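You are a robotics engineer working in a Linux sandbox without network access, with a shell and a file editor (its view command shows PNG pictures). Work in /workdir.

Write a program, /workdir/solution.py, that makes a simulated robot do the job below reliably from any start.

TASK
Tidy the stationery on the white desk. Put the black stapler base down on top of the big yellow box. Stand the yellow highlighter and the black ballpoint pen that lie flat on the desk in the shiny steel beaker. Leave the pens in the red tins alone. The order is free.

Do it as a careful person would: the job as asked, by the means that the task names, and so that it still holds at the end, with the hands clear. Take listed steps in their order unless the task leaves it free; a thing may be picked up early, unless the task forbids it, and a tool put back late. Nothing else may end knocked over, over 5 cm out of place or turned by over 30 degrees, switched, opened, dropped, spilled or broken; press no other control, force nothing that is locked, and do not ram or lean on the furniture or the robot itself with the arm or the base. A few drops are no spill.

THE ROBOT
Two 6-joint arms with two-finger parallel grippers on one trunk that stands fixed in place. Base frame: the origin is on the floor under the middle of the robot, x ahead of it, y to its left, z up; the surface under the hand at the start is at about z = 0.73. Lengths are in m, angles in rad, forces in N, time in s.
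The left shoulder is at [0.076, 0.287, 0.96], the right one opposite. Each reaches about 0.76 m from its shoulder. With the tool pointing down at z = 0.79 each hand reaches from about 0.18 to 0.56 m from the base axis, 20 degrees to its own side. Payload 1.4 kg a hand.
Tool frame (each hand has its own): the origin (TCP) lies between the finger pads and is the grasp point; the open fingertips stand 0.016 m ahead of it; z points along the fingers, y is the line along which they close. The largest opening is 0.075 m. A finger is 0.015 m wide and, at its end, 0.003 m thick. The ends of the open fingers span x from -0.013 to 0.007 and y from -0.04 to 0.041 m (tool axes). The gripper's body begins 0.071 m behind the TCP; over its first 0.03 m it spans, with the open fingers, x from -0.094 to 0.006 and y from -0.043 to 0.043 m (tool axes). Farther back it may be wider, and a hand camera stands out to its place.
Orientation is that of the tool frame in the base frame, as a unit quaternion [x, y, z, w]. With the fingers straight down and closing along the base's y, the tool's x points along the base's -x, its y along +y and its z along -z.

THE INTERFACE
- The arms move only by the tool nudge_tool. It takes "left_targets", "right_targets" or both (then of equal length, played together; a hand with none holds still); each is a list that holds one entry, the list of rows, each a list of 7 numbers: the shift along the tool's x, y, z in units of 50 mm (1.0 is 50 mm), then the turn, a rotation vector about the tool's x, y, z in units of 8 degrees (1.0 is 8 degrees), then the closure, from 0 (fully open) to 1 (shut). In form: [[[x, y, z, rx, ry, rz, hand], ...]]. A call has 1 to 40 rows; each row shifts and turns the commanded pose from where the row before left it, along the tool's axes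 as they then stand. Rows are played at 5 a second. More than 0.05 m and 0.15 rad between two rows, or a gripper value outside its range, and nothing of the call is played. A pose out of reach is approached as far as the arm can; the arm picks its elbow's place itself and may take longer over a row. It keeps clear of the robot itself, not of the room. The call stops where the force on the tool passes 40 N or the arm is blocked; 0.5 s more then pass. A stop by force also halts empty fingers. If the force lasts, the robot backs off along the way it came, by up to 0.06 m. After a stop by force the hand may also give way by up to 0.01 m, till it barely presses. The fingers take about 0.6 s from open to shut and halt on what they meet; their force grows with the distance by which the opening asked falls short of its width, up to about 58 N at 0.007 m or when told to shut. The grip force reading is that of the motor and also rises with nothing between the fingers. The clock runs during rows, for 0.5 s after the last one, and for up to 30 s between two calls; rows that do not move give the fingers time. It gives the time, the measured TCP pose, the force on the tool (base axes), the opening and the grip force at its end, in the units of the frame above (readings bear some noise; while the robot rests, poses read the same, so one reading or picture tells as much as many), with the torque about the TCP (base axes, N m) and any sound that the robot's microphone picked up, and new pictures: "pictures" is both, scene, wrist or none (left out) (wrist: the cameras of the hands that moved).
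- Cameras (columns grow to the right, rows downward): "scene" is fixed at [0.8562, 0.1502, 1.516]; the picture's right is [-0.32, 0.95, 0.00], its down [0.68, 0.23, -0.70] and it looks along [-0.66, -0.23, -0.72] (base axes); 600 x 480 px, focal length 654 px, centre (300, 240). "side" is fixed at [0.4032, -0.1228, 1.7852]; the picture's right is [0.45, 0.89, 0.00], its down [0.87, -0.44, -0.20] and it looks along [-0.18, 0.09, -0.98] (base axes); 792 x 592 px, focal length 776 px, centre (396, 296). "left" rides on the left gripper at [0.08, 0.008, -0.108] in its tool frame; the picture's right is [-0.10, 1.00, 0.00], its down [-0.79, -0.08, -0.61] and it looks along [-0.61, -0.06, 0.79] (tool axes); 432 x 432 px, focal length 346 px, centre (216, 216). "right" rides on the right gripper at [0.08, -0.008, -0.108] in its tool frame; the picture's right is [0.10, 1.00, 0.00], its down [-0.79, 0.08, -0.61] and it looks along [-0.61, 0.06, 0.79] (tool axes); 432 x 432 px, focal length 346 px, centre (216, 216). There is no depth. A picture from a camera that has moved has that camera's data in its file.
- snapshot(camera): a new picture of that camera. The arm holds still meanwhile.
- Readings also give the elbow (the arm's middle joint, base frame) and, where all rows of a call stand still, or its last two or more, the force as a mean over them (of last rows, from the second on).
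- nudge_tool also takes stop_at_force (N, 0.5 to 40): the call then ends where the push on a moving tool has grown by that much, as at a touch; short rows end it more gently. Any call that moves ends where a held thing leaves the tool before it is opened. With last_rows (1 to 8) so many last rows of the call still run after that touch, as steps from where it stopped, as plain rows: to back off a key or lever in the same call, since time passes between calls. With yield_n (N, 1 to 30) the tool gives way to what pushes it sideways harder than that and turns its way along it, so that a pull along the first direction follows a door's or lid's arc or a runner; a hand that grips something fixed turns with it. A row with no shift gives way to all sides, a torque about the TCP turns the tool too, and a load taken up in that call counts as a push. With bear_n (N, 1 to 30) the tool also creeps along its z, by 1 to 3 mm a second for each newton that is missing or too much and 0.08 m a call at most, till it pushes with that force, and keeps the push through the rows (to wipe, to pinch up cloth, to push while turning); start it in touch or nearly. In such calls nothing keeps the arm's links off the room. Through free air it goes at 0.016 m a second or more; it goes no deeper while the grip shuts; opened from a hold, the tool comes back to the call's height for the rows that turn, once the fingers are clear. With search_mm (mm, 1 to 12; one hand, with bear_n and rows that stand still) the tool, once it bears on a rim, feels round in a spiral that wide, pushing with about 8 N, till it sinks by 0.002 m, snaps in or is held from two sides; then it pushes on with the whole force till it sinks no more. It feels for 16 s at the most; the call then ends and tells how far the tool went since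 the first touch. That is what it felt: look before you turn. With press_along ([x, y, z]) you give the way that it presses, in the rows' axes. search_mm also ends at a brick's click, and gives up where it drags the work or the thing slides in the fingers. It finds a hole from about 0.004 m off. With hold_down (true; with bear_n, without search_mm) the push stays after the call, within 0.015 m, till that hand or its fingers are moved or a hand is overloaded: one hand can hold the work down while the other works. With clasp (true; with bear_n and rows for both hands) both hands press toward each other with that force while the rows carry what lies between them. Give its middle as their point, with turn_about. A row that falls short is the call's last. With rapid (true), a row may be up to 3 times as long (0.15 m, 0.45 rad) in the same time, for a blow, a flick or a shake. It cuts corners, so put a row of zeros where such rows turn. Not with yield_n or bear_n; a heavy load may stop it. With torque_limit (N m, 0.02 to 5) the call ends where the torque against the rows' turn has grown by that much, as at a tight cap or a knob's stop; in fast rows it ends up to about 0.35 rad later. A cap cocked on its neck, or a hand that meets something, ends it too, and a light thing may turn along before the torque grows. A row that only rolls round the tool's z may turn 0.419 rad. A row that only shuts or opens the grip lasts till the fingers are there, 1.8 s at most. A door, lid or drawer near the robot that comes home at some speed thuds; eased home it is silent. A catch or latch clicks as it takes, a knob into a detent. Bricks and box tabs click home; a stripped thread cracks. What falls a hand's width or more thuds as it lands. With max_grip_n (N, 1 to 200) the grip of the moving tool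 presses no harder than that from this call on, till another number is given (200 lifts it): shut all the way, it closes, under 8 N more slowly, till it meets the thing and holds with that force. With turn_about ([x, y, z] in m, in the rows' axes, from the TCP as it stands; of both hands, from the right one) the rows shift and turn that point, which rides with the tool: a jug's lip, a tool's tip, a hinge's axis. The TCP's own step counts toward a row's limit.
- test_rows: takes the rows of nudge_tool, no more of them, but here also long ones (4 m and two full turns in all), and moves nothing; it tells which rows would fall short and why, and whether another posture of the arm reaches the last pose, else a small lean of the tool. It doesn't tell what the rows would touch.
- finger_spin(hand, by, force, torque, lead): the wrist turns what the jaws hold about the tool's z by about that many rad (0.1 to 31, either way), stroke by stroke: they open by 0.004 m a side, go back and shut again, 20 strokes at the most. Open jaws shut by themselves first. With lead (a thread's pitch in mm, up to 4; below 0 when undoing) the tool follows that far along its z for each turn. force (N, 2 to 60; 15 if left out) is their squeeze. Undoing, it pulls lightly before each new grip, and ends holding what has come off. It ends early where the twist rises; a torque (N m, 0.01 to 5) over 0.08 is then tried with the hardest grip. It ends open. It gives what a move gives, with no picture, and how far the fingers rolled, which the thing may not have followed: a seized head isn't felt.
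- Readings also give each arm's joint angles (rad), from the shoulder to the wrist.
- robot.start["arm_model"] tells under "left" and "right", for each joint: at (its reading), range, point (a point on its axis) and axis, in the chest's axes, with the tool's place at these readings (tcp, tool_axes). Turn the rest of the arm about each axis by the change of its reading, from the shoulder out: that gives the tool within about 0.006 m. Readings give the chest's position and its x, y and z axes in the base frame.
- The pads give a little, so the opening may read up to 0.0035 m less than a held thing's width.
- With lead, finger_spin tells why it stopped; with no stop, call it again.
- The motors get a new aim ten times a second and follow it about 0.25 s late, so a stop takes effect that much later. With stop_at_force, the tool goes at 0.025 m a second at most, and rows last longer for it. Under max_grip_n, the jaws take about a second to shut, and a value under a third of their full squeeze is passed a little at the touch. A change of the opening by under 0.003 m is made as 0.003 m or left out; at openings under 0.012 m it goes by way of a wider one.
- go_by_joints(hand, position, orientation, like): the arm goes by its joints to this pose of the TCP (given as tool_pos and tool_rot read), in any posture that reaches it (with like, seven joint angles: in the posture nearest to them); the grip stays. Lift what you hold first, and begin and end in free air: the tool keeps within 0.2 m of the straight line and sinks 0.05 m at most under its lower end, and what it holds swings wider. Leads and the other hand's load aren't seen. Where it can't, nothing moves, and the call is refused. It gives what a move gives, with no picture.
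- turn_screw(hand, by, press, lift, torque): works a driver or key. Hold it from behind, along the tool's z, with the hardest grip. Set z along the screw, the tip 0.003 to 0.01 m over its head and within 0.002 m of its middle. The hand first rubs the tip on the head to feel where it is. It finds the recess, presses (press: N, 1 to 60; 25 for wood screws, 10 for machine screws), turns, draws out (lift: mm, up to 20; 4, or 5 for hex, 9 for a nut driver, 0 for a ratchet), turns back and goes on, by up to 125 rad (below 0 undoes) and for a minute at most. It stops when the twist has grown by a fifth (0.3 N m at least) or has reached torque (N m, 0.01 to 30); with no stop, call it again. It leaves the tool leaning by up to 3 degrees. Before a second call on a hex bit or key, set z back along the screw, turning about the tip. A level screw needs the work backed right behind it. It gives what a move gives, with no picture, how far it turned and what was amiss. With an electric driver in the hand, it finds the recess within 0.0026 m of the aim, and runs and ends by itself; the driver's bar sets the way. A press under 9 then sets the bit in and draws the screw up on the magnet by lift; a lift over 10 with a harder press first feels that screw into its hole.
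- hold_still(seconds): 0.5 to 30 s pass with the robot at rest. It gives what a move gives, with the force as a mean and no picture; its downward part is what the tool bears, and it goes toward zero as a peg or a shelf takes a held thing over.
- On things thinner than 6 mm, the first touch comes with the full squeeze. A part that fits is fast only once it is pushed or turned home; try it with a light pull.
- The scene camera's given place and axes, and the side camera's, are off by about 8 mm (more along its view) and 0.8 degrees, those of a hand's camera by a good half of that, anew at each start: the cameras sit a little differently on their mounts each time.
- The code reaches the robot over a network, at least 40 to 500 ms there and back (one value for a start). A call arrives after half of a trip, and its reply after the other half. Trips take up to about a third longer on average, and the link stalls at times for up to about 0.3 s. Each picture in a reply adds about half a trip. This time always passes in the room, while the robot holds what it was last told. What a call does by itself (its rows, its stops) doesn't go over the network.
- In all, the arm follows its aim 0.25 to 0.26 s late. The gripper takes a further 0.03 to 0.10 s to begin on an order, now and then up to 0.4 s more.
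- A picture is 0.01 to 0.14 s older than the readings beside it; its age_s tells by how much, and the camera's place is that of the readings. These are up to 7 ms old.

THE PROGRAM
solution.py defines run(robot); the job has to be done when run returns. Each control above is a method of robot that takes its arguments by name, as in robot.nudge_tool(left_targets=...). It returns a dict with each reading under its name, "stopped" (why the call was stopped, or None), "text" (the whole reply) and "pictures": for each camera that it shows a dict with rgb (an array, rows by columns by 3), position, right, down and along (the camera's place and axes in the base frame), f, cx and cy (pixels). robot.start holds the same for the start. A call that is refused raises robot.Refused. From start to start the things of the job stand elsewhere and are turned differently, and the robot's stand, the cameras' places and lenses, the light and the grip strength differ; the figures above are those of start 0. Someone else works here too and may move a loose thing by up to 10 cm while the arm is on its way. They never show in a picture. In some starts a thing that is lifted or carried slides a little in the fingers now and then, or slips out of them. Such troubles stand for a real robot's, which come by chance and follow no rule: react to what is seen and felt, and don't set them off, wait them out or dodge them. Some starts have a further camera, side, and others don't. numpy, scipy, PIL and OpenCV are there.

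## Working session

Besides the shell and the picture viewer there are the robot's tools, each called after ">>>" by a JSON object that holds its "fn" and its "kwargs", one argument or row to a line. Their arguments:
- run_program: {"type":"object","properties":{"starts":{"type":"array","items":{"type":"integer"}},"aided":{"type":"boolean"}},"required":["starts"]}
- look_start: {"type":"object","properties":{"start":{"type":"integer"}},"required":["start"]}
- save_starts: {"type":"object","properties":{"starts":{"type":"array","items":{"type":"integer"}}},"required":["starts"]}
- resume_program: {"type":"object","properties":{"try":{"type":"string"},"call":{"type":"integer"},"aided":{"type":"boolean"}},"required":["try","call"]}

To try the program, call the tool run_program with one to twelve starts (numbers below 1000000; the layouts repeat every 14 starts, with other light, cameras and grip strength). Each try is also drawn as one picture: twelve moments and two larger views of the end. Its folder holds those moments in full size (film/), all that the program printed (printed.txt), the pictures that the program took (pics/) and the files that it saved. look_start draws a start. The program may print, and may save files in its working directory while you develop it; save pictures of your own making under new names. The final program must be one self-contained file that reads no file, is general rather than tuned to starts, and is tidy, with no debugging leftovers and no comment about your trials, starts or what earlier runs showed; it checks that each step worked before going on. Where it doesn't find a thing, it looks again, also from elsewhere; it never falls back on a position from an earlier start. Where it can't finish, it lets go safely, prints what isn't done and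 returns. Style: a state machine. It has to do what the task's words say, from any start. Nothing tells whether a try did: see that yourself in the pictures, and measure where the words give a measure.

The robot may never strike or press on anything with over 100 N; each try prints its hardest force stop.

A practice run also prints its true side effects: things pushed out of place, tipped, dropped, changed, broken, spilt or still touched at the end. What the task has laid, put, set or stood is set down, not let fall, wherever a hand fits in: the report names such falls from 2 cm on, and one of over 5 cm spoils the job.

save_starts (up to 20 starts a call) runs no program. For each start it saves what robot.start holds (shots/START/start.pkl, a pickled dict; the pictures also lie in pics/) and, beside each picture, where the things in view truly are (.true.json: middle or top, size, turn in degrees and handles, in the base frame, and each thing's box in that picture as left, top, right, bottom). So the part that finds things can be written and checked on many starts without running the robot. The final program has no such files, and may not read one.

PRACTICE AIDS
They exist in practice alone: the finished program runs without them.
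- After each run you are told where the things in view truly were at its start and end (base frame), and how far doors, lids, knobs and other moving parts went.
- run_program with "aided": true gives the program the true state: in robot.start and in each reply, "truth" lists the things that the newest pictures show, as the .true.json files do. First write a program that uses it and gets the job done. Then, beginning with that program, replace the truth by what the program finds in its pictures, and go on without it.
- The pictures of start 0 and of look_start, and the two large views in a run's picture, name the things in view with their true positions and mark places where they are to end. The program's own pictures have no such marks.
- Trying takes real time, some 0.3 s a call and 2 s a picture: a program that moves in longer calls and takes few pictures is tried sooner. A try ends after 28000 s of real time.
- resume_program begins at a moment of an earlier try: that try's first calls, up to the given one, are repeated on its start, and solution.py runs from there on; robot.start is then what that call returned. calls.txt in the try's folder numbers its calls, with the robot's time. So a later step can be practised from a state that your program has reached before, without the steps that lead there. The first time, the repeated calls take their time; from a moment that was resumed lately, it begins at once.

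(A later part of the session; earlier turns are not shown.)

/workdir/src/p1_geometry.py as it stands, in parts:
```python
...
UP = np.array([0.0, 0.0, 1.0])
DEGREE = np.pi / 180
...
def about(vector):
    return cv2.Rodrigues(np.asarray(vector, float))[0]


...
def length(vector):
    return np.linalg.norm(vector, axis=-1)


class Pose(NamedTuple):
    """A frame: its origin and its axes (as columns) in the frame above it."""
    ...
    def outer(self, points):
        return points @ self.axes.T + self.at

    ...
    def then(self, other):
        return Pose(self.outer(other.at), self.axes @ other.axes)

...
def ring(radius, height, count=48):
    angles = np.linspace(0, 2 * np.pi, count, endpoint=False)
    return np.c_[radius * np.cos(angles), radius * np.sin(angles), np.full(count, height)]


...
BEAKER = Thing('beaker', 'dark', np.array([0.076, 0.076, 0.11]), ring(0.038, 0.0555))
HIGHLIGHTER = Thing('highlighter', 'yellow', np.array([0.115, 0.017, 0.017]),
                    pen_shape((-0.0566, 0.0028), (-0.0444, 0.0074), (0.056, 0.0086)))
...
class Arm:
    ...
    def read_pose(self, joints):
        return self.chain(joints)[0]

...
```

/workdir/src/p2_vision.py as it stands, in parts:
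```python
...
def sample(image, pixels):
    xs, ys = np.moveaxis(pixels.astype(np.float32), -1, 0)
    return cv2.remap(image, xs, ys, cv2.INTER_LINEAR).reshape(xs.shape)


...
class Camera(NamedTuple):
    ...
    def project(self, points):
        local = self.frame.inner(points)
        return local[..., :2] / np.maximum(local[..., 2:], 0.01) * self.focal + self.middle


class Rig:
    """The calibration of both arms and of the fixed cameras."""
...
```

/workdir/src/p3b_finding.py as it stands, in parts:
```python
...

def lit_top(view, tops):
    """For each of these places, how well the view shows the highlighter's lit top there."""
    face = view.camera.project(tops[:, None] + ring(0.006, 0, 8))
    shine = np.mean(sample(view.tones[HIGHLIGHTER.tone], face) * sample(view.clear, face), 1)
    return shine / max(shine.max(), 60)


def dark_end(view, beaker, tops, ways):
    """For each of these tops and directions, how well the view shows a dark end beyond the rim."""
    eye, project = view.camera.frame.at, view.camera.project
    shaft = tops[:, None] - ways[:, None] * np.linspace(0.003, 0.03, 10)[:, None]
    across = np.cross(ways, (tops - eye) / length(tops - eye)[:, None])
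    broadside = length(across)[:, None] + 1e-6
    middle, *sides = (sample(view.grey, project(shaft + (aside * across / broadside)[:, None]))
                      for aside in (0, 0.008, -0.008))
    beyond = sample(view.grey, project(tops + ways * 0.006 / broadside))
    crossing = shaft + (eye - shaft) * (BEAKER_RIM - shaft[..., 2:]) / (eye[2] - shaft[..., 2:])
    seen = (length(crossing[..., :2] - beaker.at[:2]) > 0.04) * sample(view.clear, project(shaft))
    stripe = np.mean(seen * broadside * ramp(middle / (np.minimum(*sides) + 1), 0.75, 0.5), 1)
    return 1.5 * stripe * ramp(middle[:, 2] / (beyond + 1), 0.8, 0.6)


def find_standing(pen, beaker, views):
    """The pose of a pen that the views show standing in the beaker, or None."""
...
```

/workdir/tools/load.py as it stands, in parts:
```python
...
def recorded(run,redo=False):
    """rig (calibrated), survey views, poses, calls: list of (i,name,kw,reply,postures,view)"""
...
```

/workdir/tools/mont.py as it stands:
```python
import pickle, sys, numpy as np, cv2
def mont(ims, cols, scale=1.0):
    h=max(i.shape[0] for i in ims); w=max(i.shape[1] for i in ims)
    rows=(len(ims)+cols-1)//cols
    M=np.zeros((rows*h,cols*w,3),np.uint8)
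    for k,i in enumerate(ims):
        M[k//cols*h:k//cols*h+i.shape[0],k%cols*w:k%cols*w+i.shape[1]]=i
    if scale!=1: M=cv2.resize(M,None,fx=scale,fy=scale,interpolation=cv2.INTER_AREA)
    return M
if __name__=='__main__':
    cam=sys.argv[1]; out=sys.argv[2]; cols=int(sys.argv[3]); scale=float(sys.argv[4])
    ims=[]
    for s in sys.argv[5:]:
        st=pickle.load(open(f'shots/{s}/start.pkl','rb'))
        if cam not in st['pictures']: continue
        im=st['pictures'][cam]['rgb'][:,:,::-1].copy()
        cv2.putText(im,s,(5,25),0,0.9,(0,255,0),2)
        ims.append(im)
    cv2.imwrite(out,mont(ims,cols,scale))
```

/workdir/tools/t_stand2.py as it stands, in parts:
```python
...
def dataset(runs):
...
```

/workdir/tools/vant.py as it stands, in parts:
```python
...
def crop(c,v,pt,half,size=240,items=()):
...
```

```bash
cd /workdir && cat tools/recm.py tools/inhand.py; python - <<'E'
import pickle,numpy as np
for run in ('010_start21','010_start22'):
    st,L=pickle.load(open(f'runs/{run}/rec.pkl','rb'))
    print(run)
    for i,(n,kw,r) in enumerate(L):
        if i<70 or i>130: continue
        tr={t['name']:t for t in r.get('truth',[])}
        s=''
        for k in ('ballpoint pen','highlighter','steel beaker'):
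            if k in tr: s+=f" {k[:4]} {tr[k]['centre']} t{tr[k].get('tilt')} y{tr[k].get('yaw')}"
        if n=='snapshot' and kw['camera']!='left': continue
        print(i,n[:5],kw.get('camera',''),r.get('left_tool_pos',''),r.get('left_ft_force',''),s)
E
```

```text
import pickle, sys, numpy as np, cv2
sys.path.insert(0,'/workdir/tools')
from mont import mont
# recm.py RUN cams cols scale first_call last_call
st,L=pickle.load(open(f'/workdir/runs/{sys.argv[1]}/rec.pkl','rb'))
cams=sys.argv[2].split(',');ims=[];a,b=(int(sys.argv[5]),int(sys.argv[6])) if len(sys.argv)>5 else (0,9999)
for i,(n,kw,r) in enumerate(L):
    for c in cams:
        if a<=i<=b and c in r.get('pictures',{}):
            im=r['pictures'][c]['rgb'][:,:,::-1].copy();im=(255*(im/255)**0.75).astype(np.uint8)
            cv2.putText(im,f"{i} {c}",(5,20),0,0.7,(0,255,0),2);ims.append(im)
print(len(ims));cv2.imwrite('/workdir/view/a.png',mont(ims,int(sys.argv[3]),float(sys.argv[4])))
from load import *
for run in sys.argv[1:]:
    st,rig,P,C,view,k=recorded(run);T0=truth3d(st['truth']);off=np.mean([(P[n].at-T0[n][0])*[1,1,0] for n in T0],0);print(run,off)
    out={}
    for c in C:
        for h in rig.arms:
            if c.name!='snapshot' and c.rd[h+'_grasp_force']>10 and c.post[h][1]>0.003:
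                tool=rig.arms[h].pose(c.post[h][0])
                for n,(p,yaw,tilt,t) in truth3d(c.r.get('truth',[])).items():
                    q=tool.inner(p+off)
                    if n not in('beaker','yellow box') and length(q)<0.08 and abs(q[1])<0.012: out.setdefault(n,[]).append(f'{c.i}:({q[0]*1000:.0f},{q[2]*1000:.0f})')
    for n,v in out.items(): print('  ',n[:5],' '.join(v))
print([t for t in C[-1].r['truth'] if t['name'] in ('highlighter','stapler')])
010_start21
70 nudge  [0.2086, 0.4895, 0.9907] [0.0, -0.6, -0.2]  ball [0.457, 0.241, 0.735] t0 y-75.0 high [0.453, -0.046, 0.792] t73 y-29.0 stee [0.444, -0.04, 0.785] t0 y-11.0
73 nudge  [0.4657, 0.1951, 0.8275] [2.4, -0.9, -0.3]  ball [0.457, 0.241, 0.735] t0 y-75.0 high [0.453, -0.046, 0.792] t73 y-29.0 stee [0.444, -0.04, 0.785] t0 y-11.0
74 snaps left    ball [0.457, 0.241, 0.735] t0 y-75.0 high [0.453, -0.046, 0.792] t73 y-29.0 stee [0.444, -0.04, 0.785] t0 y-11.0
77 nudge  [0.472, 0.1969, 0.7977] [-1.0, 0.2, 1.0]  ball [0.457, 0.241, 0.735] t0 y-75.0 high [0.453, -0.046, 0.792] t73 y-29.0 stee [0.444, -0.04, 0.785] t0 y-11.0
78 snaps left    ball [0.457, 0.241, 0.735] t0 y-75.0 high [0.453, -0.046, 0.792] t73 y-29.0 stee [0.444, -0.04, 0.785] t0 y-11.0
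81 nudge  [0.4691, 0.1988, 0.7641] [-0.2, 0.2, 2.0]  ball [0.457, 0.241, 0.735] t0 y-75.0 high [0.453, -0.046, 0.792] t73 y-29.0 stee [0.444, -0.04, 0.785] t0 y-11.0
82 nudge  [0.4675, 0.1995, 0.7447] [-0.9, 0.8, 4.3]  ball [0.457, 0.241, 0.735] t0 y-75.0 high [0.453, -0.046, 0.792] t73 y-29.0 stee [0.444, -0.04, 0.785] t0 y-11.0
83 snaps left    ball [0.457, 0.241, 0.735] t0 y-75.0 high [0.453, -0.046, 0.792] t73 y-29.0 stee [0.444, -0.04, 0.785] t0 y-11.0
86 nudge  [0.4684, 0.1994, 0.7449] [-1.1, 0.2, 2.6]  ball [0.456, 0.24, 0.735] t8 y-74.0 high [0.453, -0.046, 0.792] t73 y-29.0 stee [0.444, -0.04, 0.785] t0 y-11.0
87 hold_  [0.4684, 0.1994, 0.7448] [-1.6, 0.7, 2.1]  ball [0.456, 0.24, 0.735] t8 y-74.0 high [0.453, -0.046, 0.792] t73 y-29.0 stee [0.444, -0.04, 0.785] t0 y-11.0
88 nudge  [0.4631, 0.2014, 0.7693] [0.6, -0.5, -1.9]  ball [0.45, 0.243, 0.76] t7 y-74.0 high [0.453, -0.046, 0.792] t73 y-29.0 stee [0.444, -0.04, 0.785] t0 y-11.0
89 nudge  [0.4507, -0.0258, 0.9892] [0.9, 1.3, 1.9]  ball [0.443, -0.034, 0.949] t82 y-91.0 high [0.453, -0.046, 0.792] t73 y-29.0 stee [0.444, -0.04, 0.785] t0 y-11.0
90 snaps left    ball [0.443, -0.034, 0.949] t82 y-91.0 high [0.453, -0.046, 0.792] t73 y-29.0 stee [0.444, -0.04, 0.785] t0 y-11.0
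93 nudge  [0.4475, -0.0373, 0.9519] [0.3, 0.2, 0.8]  ball [0.438, -0.05, 0.914] t88 y-89.0 high [0.453, -0.046, 0.792] t73 y-29.0 stee [0.444, -0.04, 0.785] t0 y-11.0
94 snaps left    ball [0.438, -0.05, 0.914] t88 y-89.0 high [0.453, -0.046, 0.792] t73 y-29.0 stee [0.444, -0.04, 0.785] t0 y-11.0
97 nudge  [0.4367, -0.0415, 0.9373] [-0.5, 0.1, -3.0]  ball [0.427, -0.048, 0.897] t79 y-78.0 high [0.453, -0.046, 0.792] t73 y-29.0 stee [0.444, -0.04, 0.785] t0 y-11.0
98 nudge  [0.4414, -0.0434, 0.9424] [1.1, 0.1, -1.8]  ball [0.433, -0.05, 0.902] t79 y-87.0 high [0.453, -0.046, 0.792] t73 y-29.0 stee [0.444, -0.04, 0.785] t0 y-11.0
99 nudge  [0.4433, -0.0442, 0.9257] [-0.1, 0.6, 1.3]  ball [0.436, -0.052, 0.886] t80 y-94.0 high [0.453, -0.046, 0.792] t73 y-29.0 stee [0.444, -0.04, 0.785] t0 y-11.0
100 nudge  [0.4433, -0.0442, 0.9257] [0.8, 1.1, 2.3]  ball [0.436, -0.052, 0.886] t80 y-94.0 high [0.453, -0.046, 0.792] t73 y-29.0 stee [0.444, -0.04, 0.785] t0 y-11.0
101 hold_  [0.4432, -0.0442, 0.9256] [0.4, 0.5, 1.3]  ball [0.436, -0.052, 0.886] t80 y-94.0 high [0.453, -0.046, 0.792] t73 y-29.0 stee [0.444, -0.04, 0.785] t0 y-11.0
102 nudge  [0.4405, -0.043, 0.9351] [-0.1, 0.5, -3.0]  ball [0.432, -0.05, 0.895] t79 y-87.0 high [0.453, -0.046, 0.792] t73 y-29.0 stee [0.444, -0.04, 0.785] t0 y-11.0
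103 nudge  [0.4595, 0.2252, 0.7859] [-3.3, 0.3, 0.5]  ball [0.448, 0.266, 0.772] t9 y-75.0 high [0.453, -0.046, 0.792] t73 y-29.0 stee [0.444, -0.04, 0.785] t0 y-11.0
104 nudge  [0.4635, 0.2282, 0.7618] [-1.4, 0.2, 0.9]  ball [0.452, 0.269, 0.749] t9 y-75.0 high [0.453, -0.046, 0.792] t73 y-29.0 stee [0.444, -0.04, 0.785] t0 y-11.0
105 nudge  [0.4634, 0.2282, 0.7483] [-1.2, 0.1, 4.0]  ball [0.452, 0.269, 0.738] t8 y-74.0 high [0.453, -0.046, 0.792] t73 y-29.0 stee [0.444, -0.04, 0.785] t0 y-11.0
106 nudge  [0.463, 0.2283, 0.7472] [-0.4, 0.3, 2.8]  ball [0.453, 0.269, 0.735] t0 y-74.0 high [0.453, -0.046, 0.792] t73 y-29.0 stee [0.444, -0.04, 0.785] t0 y-11.0
107 hold_  [0.4629, 0.2284, 0.747] [-1.2, -0.2, 2.4]  ball [0.453, 0.269, 0.735] t0 y-74.0 high [0.453, -0.046, 0.792] t73 y-29.0 stee [0.444, -0.04, 0.785] t0 y-11.0
108 nudge  [0.4553, 0.2297, 0.8071] [-3.7, 0.6, -1.7]  ball [0.449, 0.269, 0.735] t0 y-77.0 high [0.453, -0.046, 0.792] t73 y-29.0 stee [0.444, -0.04, 0.785] t0 y-11.0
109 nudge  [0.2238, 0.4801, 0.9887] [0.9, 0.9, 1.5]  ball [0.449, 0.269, 0.735] t0 y-77.0 high [0.453, -0.046, 0.792] t73 y-29.0 stee [0.444, -0.04, 0.785] t0 y-11.0
112 nudge  [0.46, 0.2238, 0.8307] [1.3, -1.7, 0.7]  ball [0.449, 0.269, 0.735] t0 y-77.0 high [0.453, -0.046, 0.792] t73 y-29.0 stee [0.444, -0.04, 0.785] t0 y-11.0
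113 snaps left    ball [0.449, 0.269, 0.735] t0 y-77.0 high [0.453, -0.046, 0.792] t73 y-29.0 stee [0.444, -0.04, 0.785] t0 y-11.0
116 nudge  [0.4606, 0.2246, 0.8007] [3.3, -0.9, -0.2]  ball [0.441, 0.221, 0.735] t0 y-77.0 high [0.453, -0.046, 0.792] t73 y-29.0 stee [0.444, -0.04, 0.785] t0 y-11.0
117 snaps left    ball [0.44, 0.218, 0.735] t0 y-77.0 high [0.453, -0.046, 0.792] t73 y-29.0 stee [0.444, -0.04, 0.785] t0 y-11.0
120 nudge  [0.4551, 0.2273, 0.815] [-1.1, 0.0, -2.0]  ball [0.435, 0.186, 0.735] t0 y-77.0 high [0.453, -0.046, 0.792] t73 y-29.0 stee [0.444, -0.04, 0.785] t0 y-11.0
121 snaps left    ball [0.435, 0.186, 0.735] t0 y-77.0 high [0.453, -0.046, 0.792] t73 y-29.0 stee [0.444, -0.04, 0.785] t0 y-11.0
124 nudge  [0.4457, 0.1471, 0.8316] [-5.5, 3.5, -0.3]  ball [0.435, 0.186, 0.735] t0 y-77.0 high [0.453, -0.046, 0.792] t73 y-29.0 stee [0.444, -0.04, 0.785] t0 y-11.0
125 snaps left    ball [0.435, 0.186, 0.735] t0 y-77.0 high [0.453, -0.046, 0.792] t73 y-29.0 stee [0.444, -0.04, 0.785] t0 y-11.0
128 nudge  [0.4486, 0.1451, 0.8028] [-0.8, 0.6, 1.4]  ball [0.435, 0.186, 0.735] t0 y-77.0 high [0.453, -0.046, 0.792] t73 y-29.0 stee [0.444, -0.04, 0.785] t0 y-11.0
129 snaps left    ball [0.435, 0.186, 0.735] t0 y-77.0 high [0.453, -0.046, 0.792] t73 y-29.0 stee [0.444, -0.04, 0.785] t0 y-11.0
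010_start22
70 nudge  [0.2106, 0.4915, 0.9923] [-0.7, -0.1, 0.6]  ball [0.571, 0.345, 0.735] t0 y-74.0 high [0.48, -0.002, 0.791] t90 y91.0 stee [0.486, 0.002, 0.785] t0 y-6.0
73 nudge  [0.5821, 0.2971, 0.8369] [-8.7, 0.9, -0.2]  ball [0.571, 0.345, 0.735] t0 y-74.0 high [0.48, -0.002, 0.791] t90 y91.0 stee [0.486, 0.002, 0.785] t0 y-6.0
74 snaps left    ball [0.571, 0.345, 0.735] t0 y-74.0 high [0.48, -0.002, 0.791] t90 y91.0 stee [0.486, 0.002, 0.785] t0 y-6.0
77 nudge  [0.5862, 0.297, 0.8028] [0.4, 0.6, 1.7]  ball [0.571, 0.345, 0.735] t0 y-74.0 high [0.48, -0.002, 0.791] t90 y91.0 stee [0.486, 0.002, 0.785] t0 y-6.0
78 snaps left    ball [0.571, 0.345, 0.735] t0 y-74.0 high [0.48, -0.002, 0.791] t90 y91.0 stee [0.486, 0.002, 0.785] t0 y-6.0
81 nudge  [0.5839, 0.2972, 0.7655] [-1.4, 0.3, 0.7]  ball [0.571, 0.345, 0.735] t0 y-74.0 high [0.48, -0.002, 0.791] t90 y91.0 stee [0.486, 0.002, 0.785] t0 y-6.0
82 nudge  [0.5842, 0.2968, 0.7482] [1.0, -0.3, 2.6]  ball [0.571, 0.345, 0.735] t0 y-74.0 high [0.48, -0.002, 0.791] t90 y91.0 stee [0.486, 0.002, 0.785] t0 y-6.0
83 snaps left    ball [0.571, 0.345, 0.735] t0 y-74.0 high [0.48, -0.002, 0.791] t90 y91.0 stee [0.486, 0.002, 0.785] t0 y-6.0
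86 nudge  [0.5805, 0.2963, 0.7468] [2.8, -0.4, 2.8]  ball [0.568, 0.343, 0.735] t7 y-74.0 high [0.48, -0.002, 0.791] t90 y91.0 stee [0.486, 0.002, 0.785] t0 y-6.0
87 hold_  [0.5804, 0.2963, 0.7467] [3.3, -0.7, 2.6]  ball [0.568, 0.343, 0.735] t7 y-74.0 high [0.48, -0.002, 0.791] t90 y91.0 stee [0.486, 0.002, 0.785] t0 y-6.0
88 nudge  [0.5759, 0.2974, 0.7685] [0.5, -0.3, -3.1]  ball [0.563, 0.344, 0.756] t6 y-74.0 high [0.48, -0.002, 0.791] t90 y91.0 stee [0.486, 0.002, 0.785] t0 y-6.0
89 nudge  [0.4895, 0.0081, 0.9982] [-0.9, 0.3, 2.1]  ball [0.494, 0.007, 0.945] t82 y-52.0 high [0.48, -0.002, 0.791] t90 y91.0 stee [0.486, 0.002, 0.785] t0 y-6.0
90 snaps left    ball [0.494, 0.007, 0.945] t82 y-52.0 high [0.48, -0.002, 0.791] t90 y91.0 stee [0.486, 0.002, 0.785] t0 y-6.0
93 nudge  [0.4845, 0.006, 0.9932] [-0.4, 0.6, 1.6]  ball [0.488, 0.005, 0.94] t82 y-48.0 high [0.48, -0.002, 0.791] t90 y91.0 stee [0.486, 0.002, 0.785] t0 y-6.0
94 nudge  [0.4854, 0.0055, 0.9863] [0.4, -0.7, 2.9]  ball [0.489, 0.004, 0.933] t82 y-47.0 high [0.48, -0.002, 0.791] t90 y91.0 stee [0.486, 0.002, 0.785] t0 y-6.0
95 nudge  [0.489, 0.0011, 0.9718] [-0.5, 0.3, 3.4]  ball [0.496, -0.002, 0.92] t86 y-62.0 high [0.486, -0.005, 0.792] t93 y150.0 stee [0.486, 0.002, 0.785] t0 y-6.0
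96 nudge  [0.489, 0.0012, 0.9718] [0.2, 0.1, 3.6]  ball [0.496, -0.002, 0.92] t86 y-61.0 high [0.486, -0.005, 0.792] t93 y151.0 stee [0.486, 0.002, 0.785] t0 y-6.0
97 hold_  [0.489, 0.0012, 0.9718] [0.5, 0.1, 4.3]  ball [0.496, -0.002, 0.92] t86 y-61.0 high [0.486, -0.006, 0.792] t93 y152.0 stee [0.486, 0.002, 0.785] t0 y-6.0
98 nudge  [0.4841, 0.004, 0.973] [-1.2, 0.5, -2.6]  ball [0.488, 0.003, 0.919] t81 y-46.0 high [0.481, -0.003, 0.792] t90 y126.0 stee [0.486, 0.002, 0.785] t0 y-6.0
99 nudge  [0.5839, 0.2934, 0.7903] [-7.8, -0.2, -0.1]  ball [0.571, 0.339, 0.778] t7 y-74.0 high [0.48, -0.003, 0.791] t90 y91.0 stee [0.486, 0.002, 0.785] t0 y-6.0
100 nudge  [0.583, 0.2954, 0.7667] [-2.8, -0.4, 0.4]  ball [0.571, 0.342, 0.755] t6 y-75.0 high [0.48, -0.003, 0.791] t90 y91.0 stee [0.486, 0.002, 0.785] t0 y-6.0
101 nudge  [0.5843, 0.2975, 0.7475] [-3.1, 0.0, 2.2]  ball [0.573, 0.344, 0.736] t6 y-75.0 high [0.48, -0.003, 0.791] t90 y91.0 stee [0.486, 0.002, 0.785] t0 y-6.0
102 nudge  [0.5885, 0.2987, 0.7477] [4.6, -1.2, 2.2]  ball [0.573, 0.344, 0.735] t0 y-75.0 high [0.48, -0.003, 0.791] t90 y91.0 stee [0.486, 0.002, 0.785] t0 y-6.0
103 hold_  [0.5885, 0.2987, 0.7477] [5.9, -2.3, 2.0]  ball [0.573, 0.344, 0.735] t0 y-75.0 high [0.48, -0.003, 0.791] t90 y91.0 stee [0.486, 0.002, 0.785] t0 y-6.0
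104 nudge  [0.5801, 0.2997, 0.8114] [5.4, -0.8, -2.1]  ball [0.572, 0.344, 0.735] t0 y-76.0 high [0.48, -0.003, 0.791] t90 y91.0 stee [0.486, 0.002, 0.785] t0 y-6.0
105 nudge  [0.211, 0.4933, 0.9913] [1.9, 3.0, 1.6]  ball [0.572, 0.344, 0.735] t0 y-76.0 high [0.48, -0.003, 0.791] t90 y91.0 stee [0.486, 0.002, 0.785] t0 y-6.0
108 nudge  [0.5792, 0.2942, 0.8333] [-7.2, 1.4, -0.2]  ball [0.572, 0.344, 0.735] t0 y-76.0 high [0.48, -0.003, 0.791] t90 y91.0 stee [0.486, 0.002, 0.785] t0 y-6.0
109 snaps left    ball [0.572, 0.344, 0.735] t0 y-76.0 high [0.48, -0.003, 0.791] t90 y91.0 stee [0.486, 0.002, 0.785] t0 y-6.0
112 nudge  [0.5864, 0.2953, 0.8043] [-2.9, 0.4, 1.8]  ball [0.572, 0.344, 0.735] t0 y-76.0 high [0.48, -0.003, 0.791] t90 y91.0 stee [0.486, 0.002, 0.785] t0 y-6.0
113 snaps left    ball [0.572, 0.344, 0.735] t0 y-76.0 high [0.48, -0.003, 0.791] t90 y91.0 stee [0.486, 0.002, 0.785] t0 y-6.0
116 nudge  [0.5853, 0.2978, 0.7688] [-0.6, -1.1, 2.7]  ball [0.572, 0.344, 0.735] t0 y-76.0 high [0.48, -0.003, 0.791] t90 y91.0 stee [0.486, 0.002, 0.785] t0 y-6.0
117 nudge  [0.5834, 0.2985, 0.748] [4.3, -0.8, 3.2]  ball [0.572, 0.344, 0.735] t0 y-76.0 high [0.48, -0.003, 0.791] t90 y91.0 stee [0.486, 0.002, 0.785] t0 y-6.0
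118 snaps left    ball [0.572, 0.344, 0.735] t0 y-76.0 high [0.48, -0.003, 0.791] t90 y91.0 stee [0.486, 0.002, 0.785] t0 y-6.0
121 nudge  [0.5829, 0.2987, 0.7478] [1.3, 0.4, 2.2]  ball [0.572, 0.344, 0.736] t7 y-75.0 high [0.48, -0.003, 0.791] t90 y91.0 stee [0.486, 0.002, 0.785] t0 y-6.0
122 hold_  [0.5828, 0.2989, 0.7476] [0.4, 0.2, 1.2]  ball [0.572, 0.344, 0.735] t7 y-75.0 high [0.48, -0.003, 0.791] t90 y91.0 stee [0.486, 0.002, 0.785] t0 y-6.0
123 nudge  [0.5746, 0.2998, 0.7692] [-2.0, 0.2, -1.7]  ball [0.563, 0.345, 0.757] t5 y-75.0 high [0.48, -0.003, 0.791] t90 y91.0 stee [0.486, 0.002, 0.785] t0 y-6.0
124 nudge  [0.4985, 0.0215, 0.9981] [0.7, -0.1, 2.1]  ball [0.501, 0.009, 0.949] t89 y-152.0 high [0.48, -0.003, 0.791] t90 y91.0 stee [0.486, 0.002, 0.785] t0 y-6.0
125 snaps left    ball [0.501, 0.009, 0.949] t89 y-152.0 high [0.48, -0.003, 0.791] t90 y91.0 stee [0.486, 0.002, 0.785] t0 y-6.0
128 nudge  [0.4983, 0.021, 0.9898] [0.4, 0.1, 1.4]  ball [0.5, 0.009, 0.94] t89 y-99.0 high [0.48, -0.003, 0.791] t90 y91.0 stee [0.486, 0.002, 0.785] t0 y-6.0
129 nudge  [0.4976, 0.0218, 0.9834] [0.3, -0.2, 1.7]  ball [0.499, 0.01, 0.934] t90 y-107.0 high [0.48, -0.003, 0.791] t90 y91.0 stee [0.486, 0.002, 0.785] t0 y-6.0
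130 nudge  [0.4986, 0.0214, 0.9508] [0.0, 0.2, 1.5]  ball [0.5, 0.01, 0.901] t89 y-77.0 high [0.48, -0.003, 0.791] t90 y91.0 stee [0.486, 0.002, 0.785] t0 y-6.0
```

```bash
cd /workdir; cat tools/load.py; cat tools/t_stand2.py; cat tools/vant.py
```

```text
import glob,pickle,json,sys,time,types
def source(parts=None):
    return ''.join(open(f).read() for f in sorted(glob.glob('/workdir/src/p[0-9]*_*.py')))
exec(compile(source(),'prog','exec'))
np.set_printoptions(precision=3,suppress=True,linewidth=170)
TRUE={'photo paper box':BOX,'stapler':STAPLER,'steel beaker':BEAKER,'highlighter':HIGHLIGHTER,'ballpoint pen':BALLPOINT}
def truth_poses(things):
    return {TRUE[t['name']].name:TRUE[t['name']].lying(*t['centre'][:2],np.radians(t['yaw'])) for t in things if t['name'] in TRUE}
def postures_of(r): return {h:(np.delete(r[h+'_joint angles'],2),r[h+'_width']) for h in ('left','right')}
def shot(s):
    st=pickle.load(open(f'/workdir/shots/{s}/start.pkl','rb'));T=[]
    for f in glob.glob(f'/workdir/shots/{s}/pics/*.true.json'): T+=json.load(open(f))['things']
    return st,truth_poses(T)
def dyaw(a,b): return np.degrees((heading(a.axes[:,0])-heading(b.axes[:,0])+np.pi)%(2*np.pi)-np.pi)
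def draw(view,items,scale=1,mask=None):
    im=np.dstack([view.grey]*3);im[...,0]-=view.tones['yellow'].clip(0)*.7;im=(255*(im.clip(0,255)/255)**.7)
    m=view.clear if mask is None else mask
    im[...,2]+=(1-m)*40;im=cv2.resize(im.clip(0,255).astype(np.uint8),None,fx=scale,fy=scale,interpolation=cv2.INTER_CUBIC)
    for P,col in items:
        if view.camera.depth(P).min()<0.02: continue
        u=(view.camera.project(P)+.5)*scale-.5
        cv2.polylines(im,[cv2.convexHull((u*8).astype(np.int32))],True,col,1,cv2.LINE_AA,3)
    return im
def survey_log(run):
    L=pickle.load(open(f'/workdir/runs/{run}/log.pkl','rb'));rig=Rig(L[0]['r']);views=[];T={}
    for e in L[1:]:
        for c,p in e['r'].get('pictures',{}).items(): views.append(View(rig,c,p,postures_of(e['r'])))
        T.update(truth_poses(e['r'].get('truth',[])))
    T.update(truth_poses(L[0]['r']['truth']))
    return L,rig,views,T
import os
def truth3d(things):
    out={}
    for t in things:
        if t['name'] in TRUE:
            th=TRUE[t['name']];c=np.array(t['centre'],float);out[th.name]=(c,t.get('yaw'),t.get('tilt'),t)
    return out
def recorded(run,redo=False):
    """rig (calibrated), survey views, poses, calls: list of (i,name,kw,reply,postures,view)"""
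    st,L=pickle.load(open(f'/workdir/runs/{run}/rec.pkl','rb'));rig=Rig(st);rd=st;C=[]
    for i,(n,kw,r) in enumerate(L):
        if 'left_tool_pos' in r: rd=r
        C.append(types.SimpleNamespace(i=i,name=n,kw=kw,r=r,rd=rd,post=postures_of(rd),cam=kw.get('camera')))
    def view(c): return View(rig,c.cam,c.r['pictures'][c.cam],c.post)
    k=[c.i for c in C if c.cam=='right'][6]
    f=f'/workdir/runs/{run}/cal.pkl'
    if redo or not os.path.exists(f):
        views=[view(c) for c in C[:k+1] if c.cam];P=calibrate(rig,views)
        pickle.dump(({h:rig.faults(h) for h in [*rig.arms,*rig.fixed]},{k:tuple(v) for k,v in P.items()}),open(f,'wb'))
    F,P=pickle.load(open(f,'rb'))
    for h,x in F.items(): rig.calibrate(h,x)
    return st,rig,{k:Pose(*v) for k,v in P.items()},C,view,k
import sys;sys.path.insert(0,'/workdir/tools')
src=open('/workdir/tools/vant.py').read().split("if __name__")[0];exec(src)
def dataset(runs):
    D=[]
    for run in runs:
        st,rig,P,C,view,k=recorded(run)
        groups=[];vant=[]
        for c in C[k+1:]:
            if c.cam in rig.arms:
                nxt=C[c.i+1]
                if nxt.name=='nudge_tool' and c.post[c.cam][1]>0.07: vant.append(c)
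            elif c.cam=='scene' and C[c.i-1].cam is None:
                g=vant+[d for d in C[c.i:c.i+2] if d.cam];vant=[]
                if len(g)<=5: groups.append(g)
        for g in groups:
            T=truth_at(st,C,g[-1].i);V=[view(c) for c in g]
            b=T['beaker'][0];b0=truth_at(st,C,k)['beaker'][0]
            bk=P['beaker'].shifted((b-b0)*[1,1,0])
            ins={n:(length(T[n][0][:2]-b[:2])<0.035) for n in ('highlighter','ballpoint pen')}
            D.append((run,g,V,bk,ins,{n:T[n][0]-b+bk.at for n in ins}))
    return D
import sys;sys.path.insert(0,'/workdir/tools')
exec(open('/workdir/tools/load.py').read())
from mont import mont
def truth_at(st,C,i):
    T={}
    for r in [st]+[c.r for c in C[:i+1]]: T.update(truth3d(r.get('truth',[])))
    return T
def inspections(run):
    """groups of views (vantage + fixed) taken with open hands after a release"""
    st,rig,P,C,view,k=recorded(run);out=[]
    for c in C[k+1:]:
        if c.cam in rig.arms and c.post[c.cam][1]>0.07 and C[c.i+1].name=='nudge_tool':
            g=[c]
            for d in C[c.i+1:]:
                if d.cam in rig.fixed: g.append(d)
                elif len(g)>1 or d.cam: break
            if len(g)>1: out.append(g)
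    return st,rig,P,C,view,out
def crop(c,v,pt,half,size=240,items=()):
    rgb=c.r['pictures'][c.cam]['rgb'][:,:,::-1];u=v.camera.project(pt);s=half*v.camera.focal/v.camera.depth(pt)
    M=np.array([[2*s/size,0,u[0]-s],[0,2*s/size,u[1]-s]])
    im=cv2.warpAffine(np.ascontiguousarray(rgb),M,(size,size),flags=cv2.INTER_CUBIC|cv2.WARP_INVERSE_MAP)
    im=(255*(im/255)**0.7).astype(np.uint8)
    for Q,col in items:
        q=(v.camera.project(Q)-u+s)*size/2/s
        cv2.polylines(im,[cv2.convexHull((q*8).astype(np.int32))],True,col,1,cv2.LINE_AA,3)
    return im
if __name__=='__main__':
    ims=[]
    for run in sys.argv[1:]:
        st,rig,P,C,view,G=inspections(run)
        for g in G:
            if length(rig.arms[g[0].cam].pose(g[0].post[g[0].cam][0]).at[:2]-P['beaker'].at[:2])>0.13: continue
            for c in (g+g)[:3]:
                im=crop(c,view(c),P['beaker'].at+UP*0.06,0.07,215);cv2.putText(im,f'{run[4:]} {c.i}',(3,14),0,0.5,(0,255,0),1);ims.append(im)
    cv2.imwrite('/workdir/view/a.png',mont(ims,6,1.0))
```

```bash
cd /workdir && cat > tools/t_entry.py <<'E'
exec(open('/workdir/tools/t_stand2.py').read())
ims=[]
for run in sys.argv[1:]:
    D=dataset([run])
    for run,g,V,bk,ins,cen in D:
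        if ins['highlighter'] and not ins['ballpoint pen']:
            p=find_standing(HIGHLIGHTER,bk,V)
            top=p.outer(np.array([0.0575,0,0]))
            print(run,[c.i for c in g],'est centre',(p.at-bk.at)[:2]*1000,'top',(top-bk.at)[:2]*1000,top[2].round(3),'true centre',(cen['highlighter']-bk.at)[:2]*1000)
            for c,v in list(zip(g,V))[:3]:
                ims.append(crop(c,v,bk.at+UP*0.06,0.06,215,[(p.outer(ring(0.0086,0.0575)[:,[2,0,1]]),(0,0,255)),(bk.outer(BEAKER.points),(0,255,0))]))
            ims+= [np.zeros_like(ims[0])]*(3-len(g))
            break
cv2.imwrite('/workdir/view/a.png',mont(ims,6,1.0))
E
time python tools/t_entry.py 010_start22 010_start21 010_start14 010_start16 010_start17 010_start18 010_start19 010_start20 2>&1 | grep -v standing
```

```text
010_start22 [69, 71, 72] est centre [ -1.285 -11.19 ] top [  0.93  -28.442] 0.845 true centre [-6. -4.]
010_start21 [69, 71, 72] est centre [ 8.667 -7.383] top [ 24.333 -14.767] 0.845 true centre [ 9. -6.]
010_start14 [69, 71, 72] est centre [-3.203  7.661] top [-4.671 -5.606] 0.847 true centre [-6. -5.]
010_start16 [69, 71, 72] est centre [ 7.748 -6.083] top [ 22.496 -12.166] 0.845 true centre [12. -1.]
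010_start17 [69, 71, 72] est centre [3.706 8.528] top [10.911 23.118] 0.845 true centre [ 7. 11.]
010_start18 [69, 71, 72] est centre [ 2.288 -0.657] top [ 13.012 -20.546] 0.841 true centre [  2. -13.]
010_start19 [69, 71, 72] est centre [2.97  0.255] top [26.653 -2.946] 0.84 true centre [16. -2.]
010_start20 [86, 88, 89] est centre [-1.814 -6.711] top [ -5.316 -27.319] 0.842 true centre [ -6. -14.]
real	1m18.409s
user	1m29.531s
sys	0m2.518s
```

View /workdir/view/a.png

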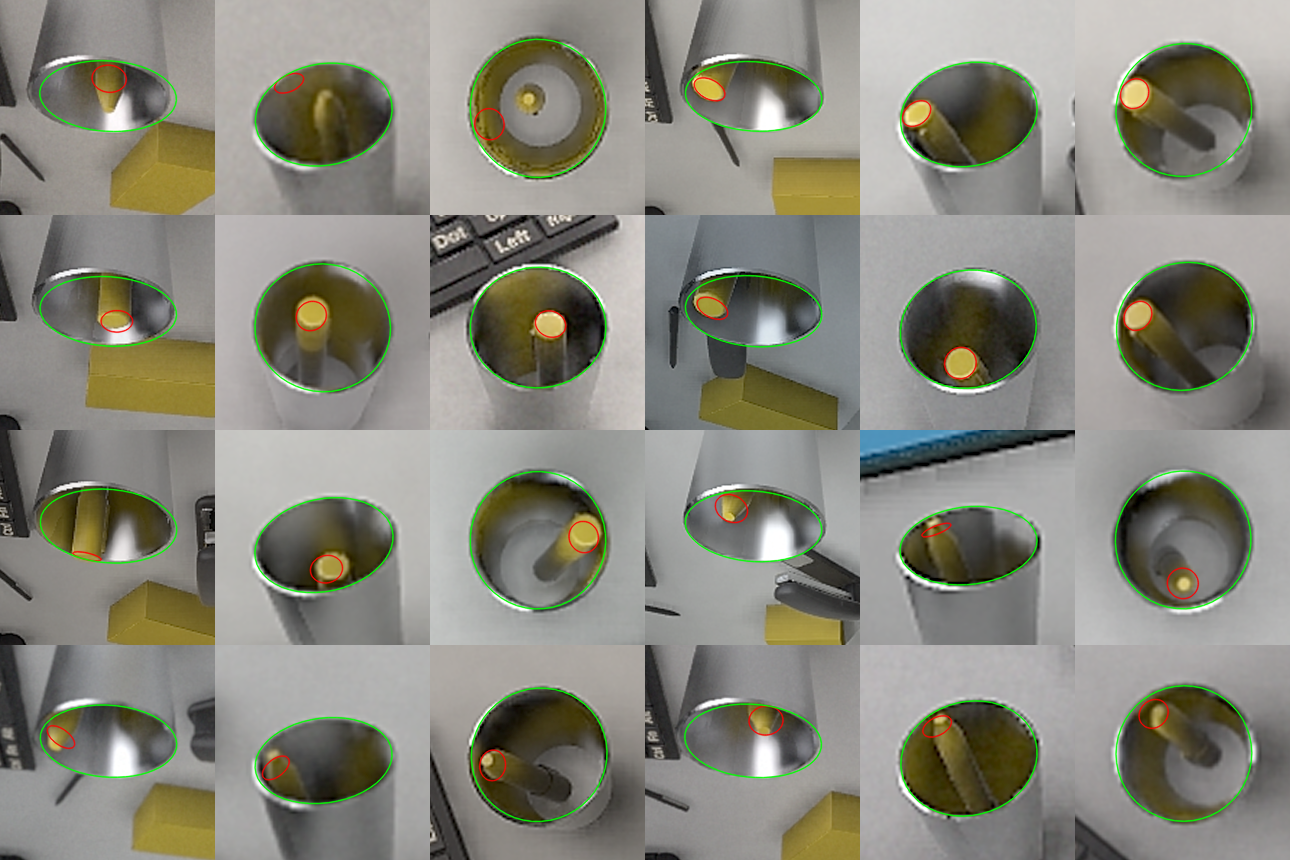

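```bash
cd /workdir && cat > tools/mk_entry.py <<'E'
exec(open('/workdir/tools/t_stand2.py').read())
import glob
out=[]
for f in sorted(glob.glob('/workdir/runs/0*/rec.pkl')):
    run=f.split('/')[-2]
    if run[:3]<'009': continue
    try: D=dataset([run])
    except Exception as e: print(run,e);continue
    for run,g,V,bk,ins,cen in D:
        if ins['highlighter'] and not ins['ballpoint pen']:
            out.append((run,[c.i for c in g],tuple(bk),cen['highlighter']));break
pickle.dump(out,open('/workdir/tools/entry.pkl','wb'));print(len(out))
E
time python tools/mk_entry.py
```

```text
18
real	0m51.614s
user	0m56.916s
sys	0m1.733s
```

```bash
cd /workdir && cat > tools/strain.py <<'E'
exec(open('/workdir/tools/load.py').read())
import glob
rows=[]
for f in sorted(glob.glob('/workdir/runs/01*/rec.pkl')):
    run=f.split('/')[-2]
    st,L=pickle.load(open(f,'rb'));rig=Rig(st)
    aims={h:a.read_pose(np.delete(st[h+'_joint angles'],2)) for h,a in rig.arms.items()}
    for i,(n,kw,r) in enumerate(L):
        if n!='nudge_tool': continue
        h='left' if 'left_targets' in kw else 'right';a0=aims[h];a=a0
        for row in kw[h+'_targets'][0]:
            a=a.then(Pose(np.array(row[:3])*0.05,about(np.array(row[3:6])*8*DEGREE)))
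        now=rig.arms[h].read_pose(np.delete(r[h+'_joint angles'],2))
        if r['stopped']: a=now
        aims[h]=a
        d=a.at-a0.at
        if d[2]<-0.003 and length(d[:2])<0.025 and not r['stopped']:
            rows.append((run[4:],i,h,(now.at-a.at)[2]*1000,now.at[2],r[h+'_ft_force'][2],r[h+'_width']))
rows.sort(key=lambda x:-x[3])
for r in rows[:22]: print(r[:3],np.round(r[3:],3))
print(len(rows),np.percentile([r[3] for r in rows],[0,5,25,50,75,95]))
E
python tools/strain.py
```

```text
('start22', 95, 'left') [21.881  0.972  3.4    0.008]
('start16', 82, 'left') [11.292  0.747  3.4    0.034]
('start16', 119, 'left') [10.259  0.784  2.     0.075]
('start25', 156, 'left') [10.084  0.784  1.3    0.075]
('start25', 152, 'left') [10.082  0.82   1.5    0.075]
('start25', 157, 'left') [10.033  0.766  1.3    0.075]
('start21', 105, 'left') [10.019  0.748  4.     0.008]
('start22', 77, 'left') [9.589 0.803 1.7   0.034]
('start20', 99, 'left') [9.247 0.75  2.8   0.034]
('start14', 82, 'left') [9.233 0.749 3.1   0.034]
('start16', 81, 'left') [9.211 0.767 1.4   0.034]
('start27', 83, 'left') [9.045 0.751 4.    0.034]
('start25', 97, 'left') [9.037 0.899 2.1   0.008]
('start22', 82, 'left') [8.984 0.748 2.6   0.034]
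('start16', 90, 'left') [8.891 0.991 1.9   0.008]
('start17', 96, 'left') [8.825 0.921 0.5   0.008]
('start22', 117, 'left') [8.778 0.748 3.2   0.034]
('start25', 96, 'left') [8.748 0.928 1.4   0.008]
('start22', 59, 'right') [8.741 0.907 2.9   0.015]
('start25', 61, 'left') [8.655 0.861 0.9   0.015]
('start21', 82, 'left') [8.517 0.745 4.3   0.034]
('start25', 94, 'left') [8.461 0.987 0.9   0.008]
286 [-9.066 -0.996  3.897  5.231  6.585  8.875]
```

```bash
cd /workdir && cat > tools/t_entry2.py <<'E'
exec(open('/workdir/tools/t_stand2.py').read())
if not os.path.exists('/workdir/tools/entry_views.pkl'):
    out=[]
    for run,ids,bk,cen in pickle.load(open('/workdir/tools/entry.pkl','rb')):
        st,rig,P,C,view,k=recorded(run);vs=[]
        for i in ids:
            v=view(C[i]);vs.append(dict(cam=C[i].cam,rgb=C[i].r['pictures'][C[i].cam]['rgb'],camera=(tuple(v.camera.frame),v.camera.focal,v.camera.middle),clear=v.clear.astype(np.uint8)))
        out.append((run,vs,bk,cen))
    pickle.dump(out,open('/workdir/tools/entry_views.pkl','wb'))
def mk(d):
    v=types.SimpleNamespace(name=d['cam'],clear=d['clear'].astype(np.float32),camera=Camera(Pose(*d['camera'][0]),*d['camera'][1:]))
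    rgb=cv2.GaussianBlur(np.asarray(d['rgb'],np.float32),(0,0),0.6);red,green,blue=cv2.split(rgb)
    v.grey=(red+green+blue)/3;v.tones={'yellow':(red+green)/2-blue,'dark':-v.grey};v.rgb=rgb
    c=types.SimpleNamespace(cam=d['cam'],r={'pictures':{d['cam']:{'rgb':d['rgb']}}})
    return c,v
DATA=[(run,[mk(d) for d in vs],Pose(*bk),cen) for run,vs,bk,cen in pickle.load(open('/workdir/tools/entry_views.pkl','rb'))]
def show(noside=False):
    ims=[]
    for run,cv,bk,cen in DATA:
        if noside: cv=[x for x in cv if x[0].cam!='side']
        p=find_standing(HIGHLIGHTER,bk,[v for c,v in cv])
        if p is None: print(run,'none');p=bk
        print(run,'centre err',((p.at-cen)[:2]*1000).round())
        for c,v in cv[:3]:
            im=crop(c,v,bk.at+UP*0.06,0.05,150,[(p.outer(ring(0.0086,0.0575)[:,[2,0,1]]),(0,0,255))]);cv2.putText(im,run[1:3]+run[9:],(3,14),0,0.5,(0,255,0),1);ims.append(im)
        ims+=[np.zeros_like(ims[0])]*(3-len(cv[:3]))
    cv2.imwrite('/workdir/view/a.png',mont(ims,9,1.0))
if __name__=='__main__': show(len(sys.argv)>1)
E
python - <<'E'
import re
p='/workdir/src/p3b_finding.py';s=open(p).read()
old=s[s.index('def lit_top'):s.index('def dark_end')]
new='''def lit_top(view, tops):
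    """For each of these places, how well the view shows the highlighter's lit end there."""
    face = view.camera.project(tops[:, None] + np.vstack([ring(0.0015, 0, 6), ring(0.006, 0, 6)]))
    shine = np.mean((sample(view.tones[HIGHLIGHTER.tone], face) * sample(view.clear, face)).clip(0) ** 2, 1)
    return shine / max(shine.max(), 60 ** 2)


'''
open(p,'w').write(s.replace(old,new))
E
time python tools/t_entry2.py
```

```text
  standing highlighter [0.91 0.91 0.91]
009_start0 centre err [0. 0.]
  standing highlighter [0.96 0.97 0.99]
009_start1 centre err [-3. -6.]
  standing highlighter [0.99 0.95 0.96]
009_start10 centre err [ 3. -6.]
  standing highlighter [0.94 1.   0.98]
009_start11 centre err [-5.  1.]
  standing highlighter [0.83 1.   0.98]
009_start13 centre err [ 8. -1.]
  standing highlighter [0.91 0.96 0.88]
009_start2 centre err [-3. -4.]
  standing highlighter [0.82 0.97 0.99]
010_start14 centre err [ 6. 12.]
  standing highlighter [0.93 0.99 0.98]
010_start16 centre err [-4. -5.]
  standing highlighter [0.95 0.87 0.95]
010_start17 centre err [-1. -6.]
  standing highlighter [0.97 0.61 0.96]
010_start18 centre err [3. 5.]
  standing highlighter [0.81 0.54 0.99]
010_start19 centre err [-6. -1.]
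  standing highlighter [0.9  0.93 0.89]
010_start20 centre err [5. 4.]
  standing highlighter [0.99 0.98 0.97]
010_start21 centre err [-0. -1.]
  standing highlighter [0.88 0.93 0.62]
010_start22 centre err [-1. 10.]
  standing highlighter [0.96 0.95 0.99]
010_start23 centre err [-6. -4.]
  standing highlighter [1.   0.9  0.95]
010_start25 centre err [-2.  1.]
  standing highlighter [0.95 0.95 0.88]
010_start26 centre err [-9. -4.]
  standing highlighter [0.89 0.97 0.96]
010_start27 centre err [ 3. 10.]
real	0m6.824s
user	0m5.610s
sys	0m1.322s
```

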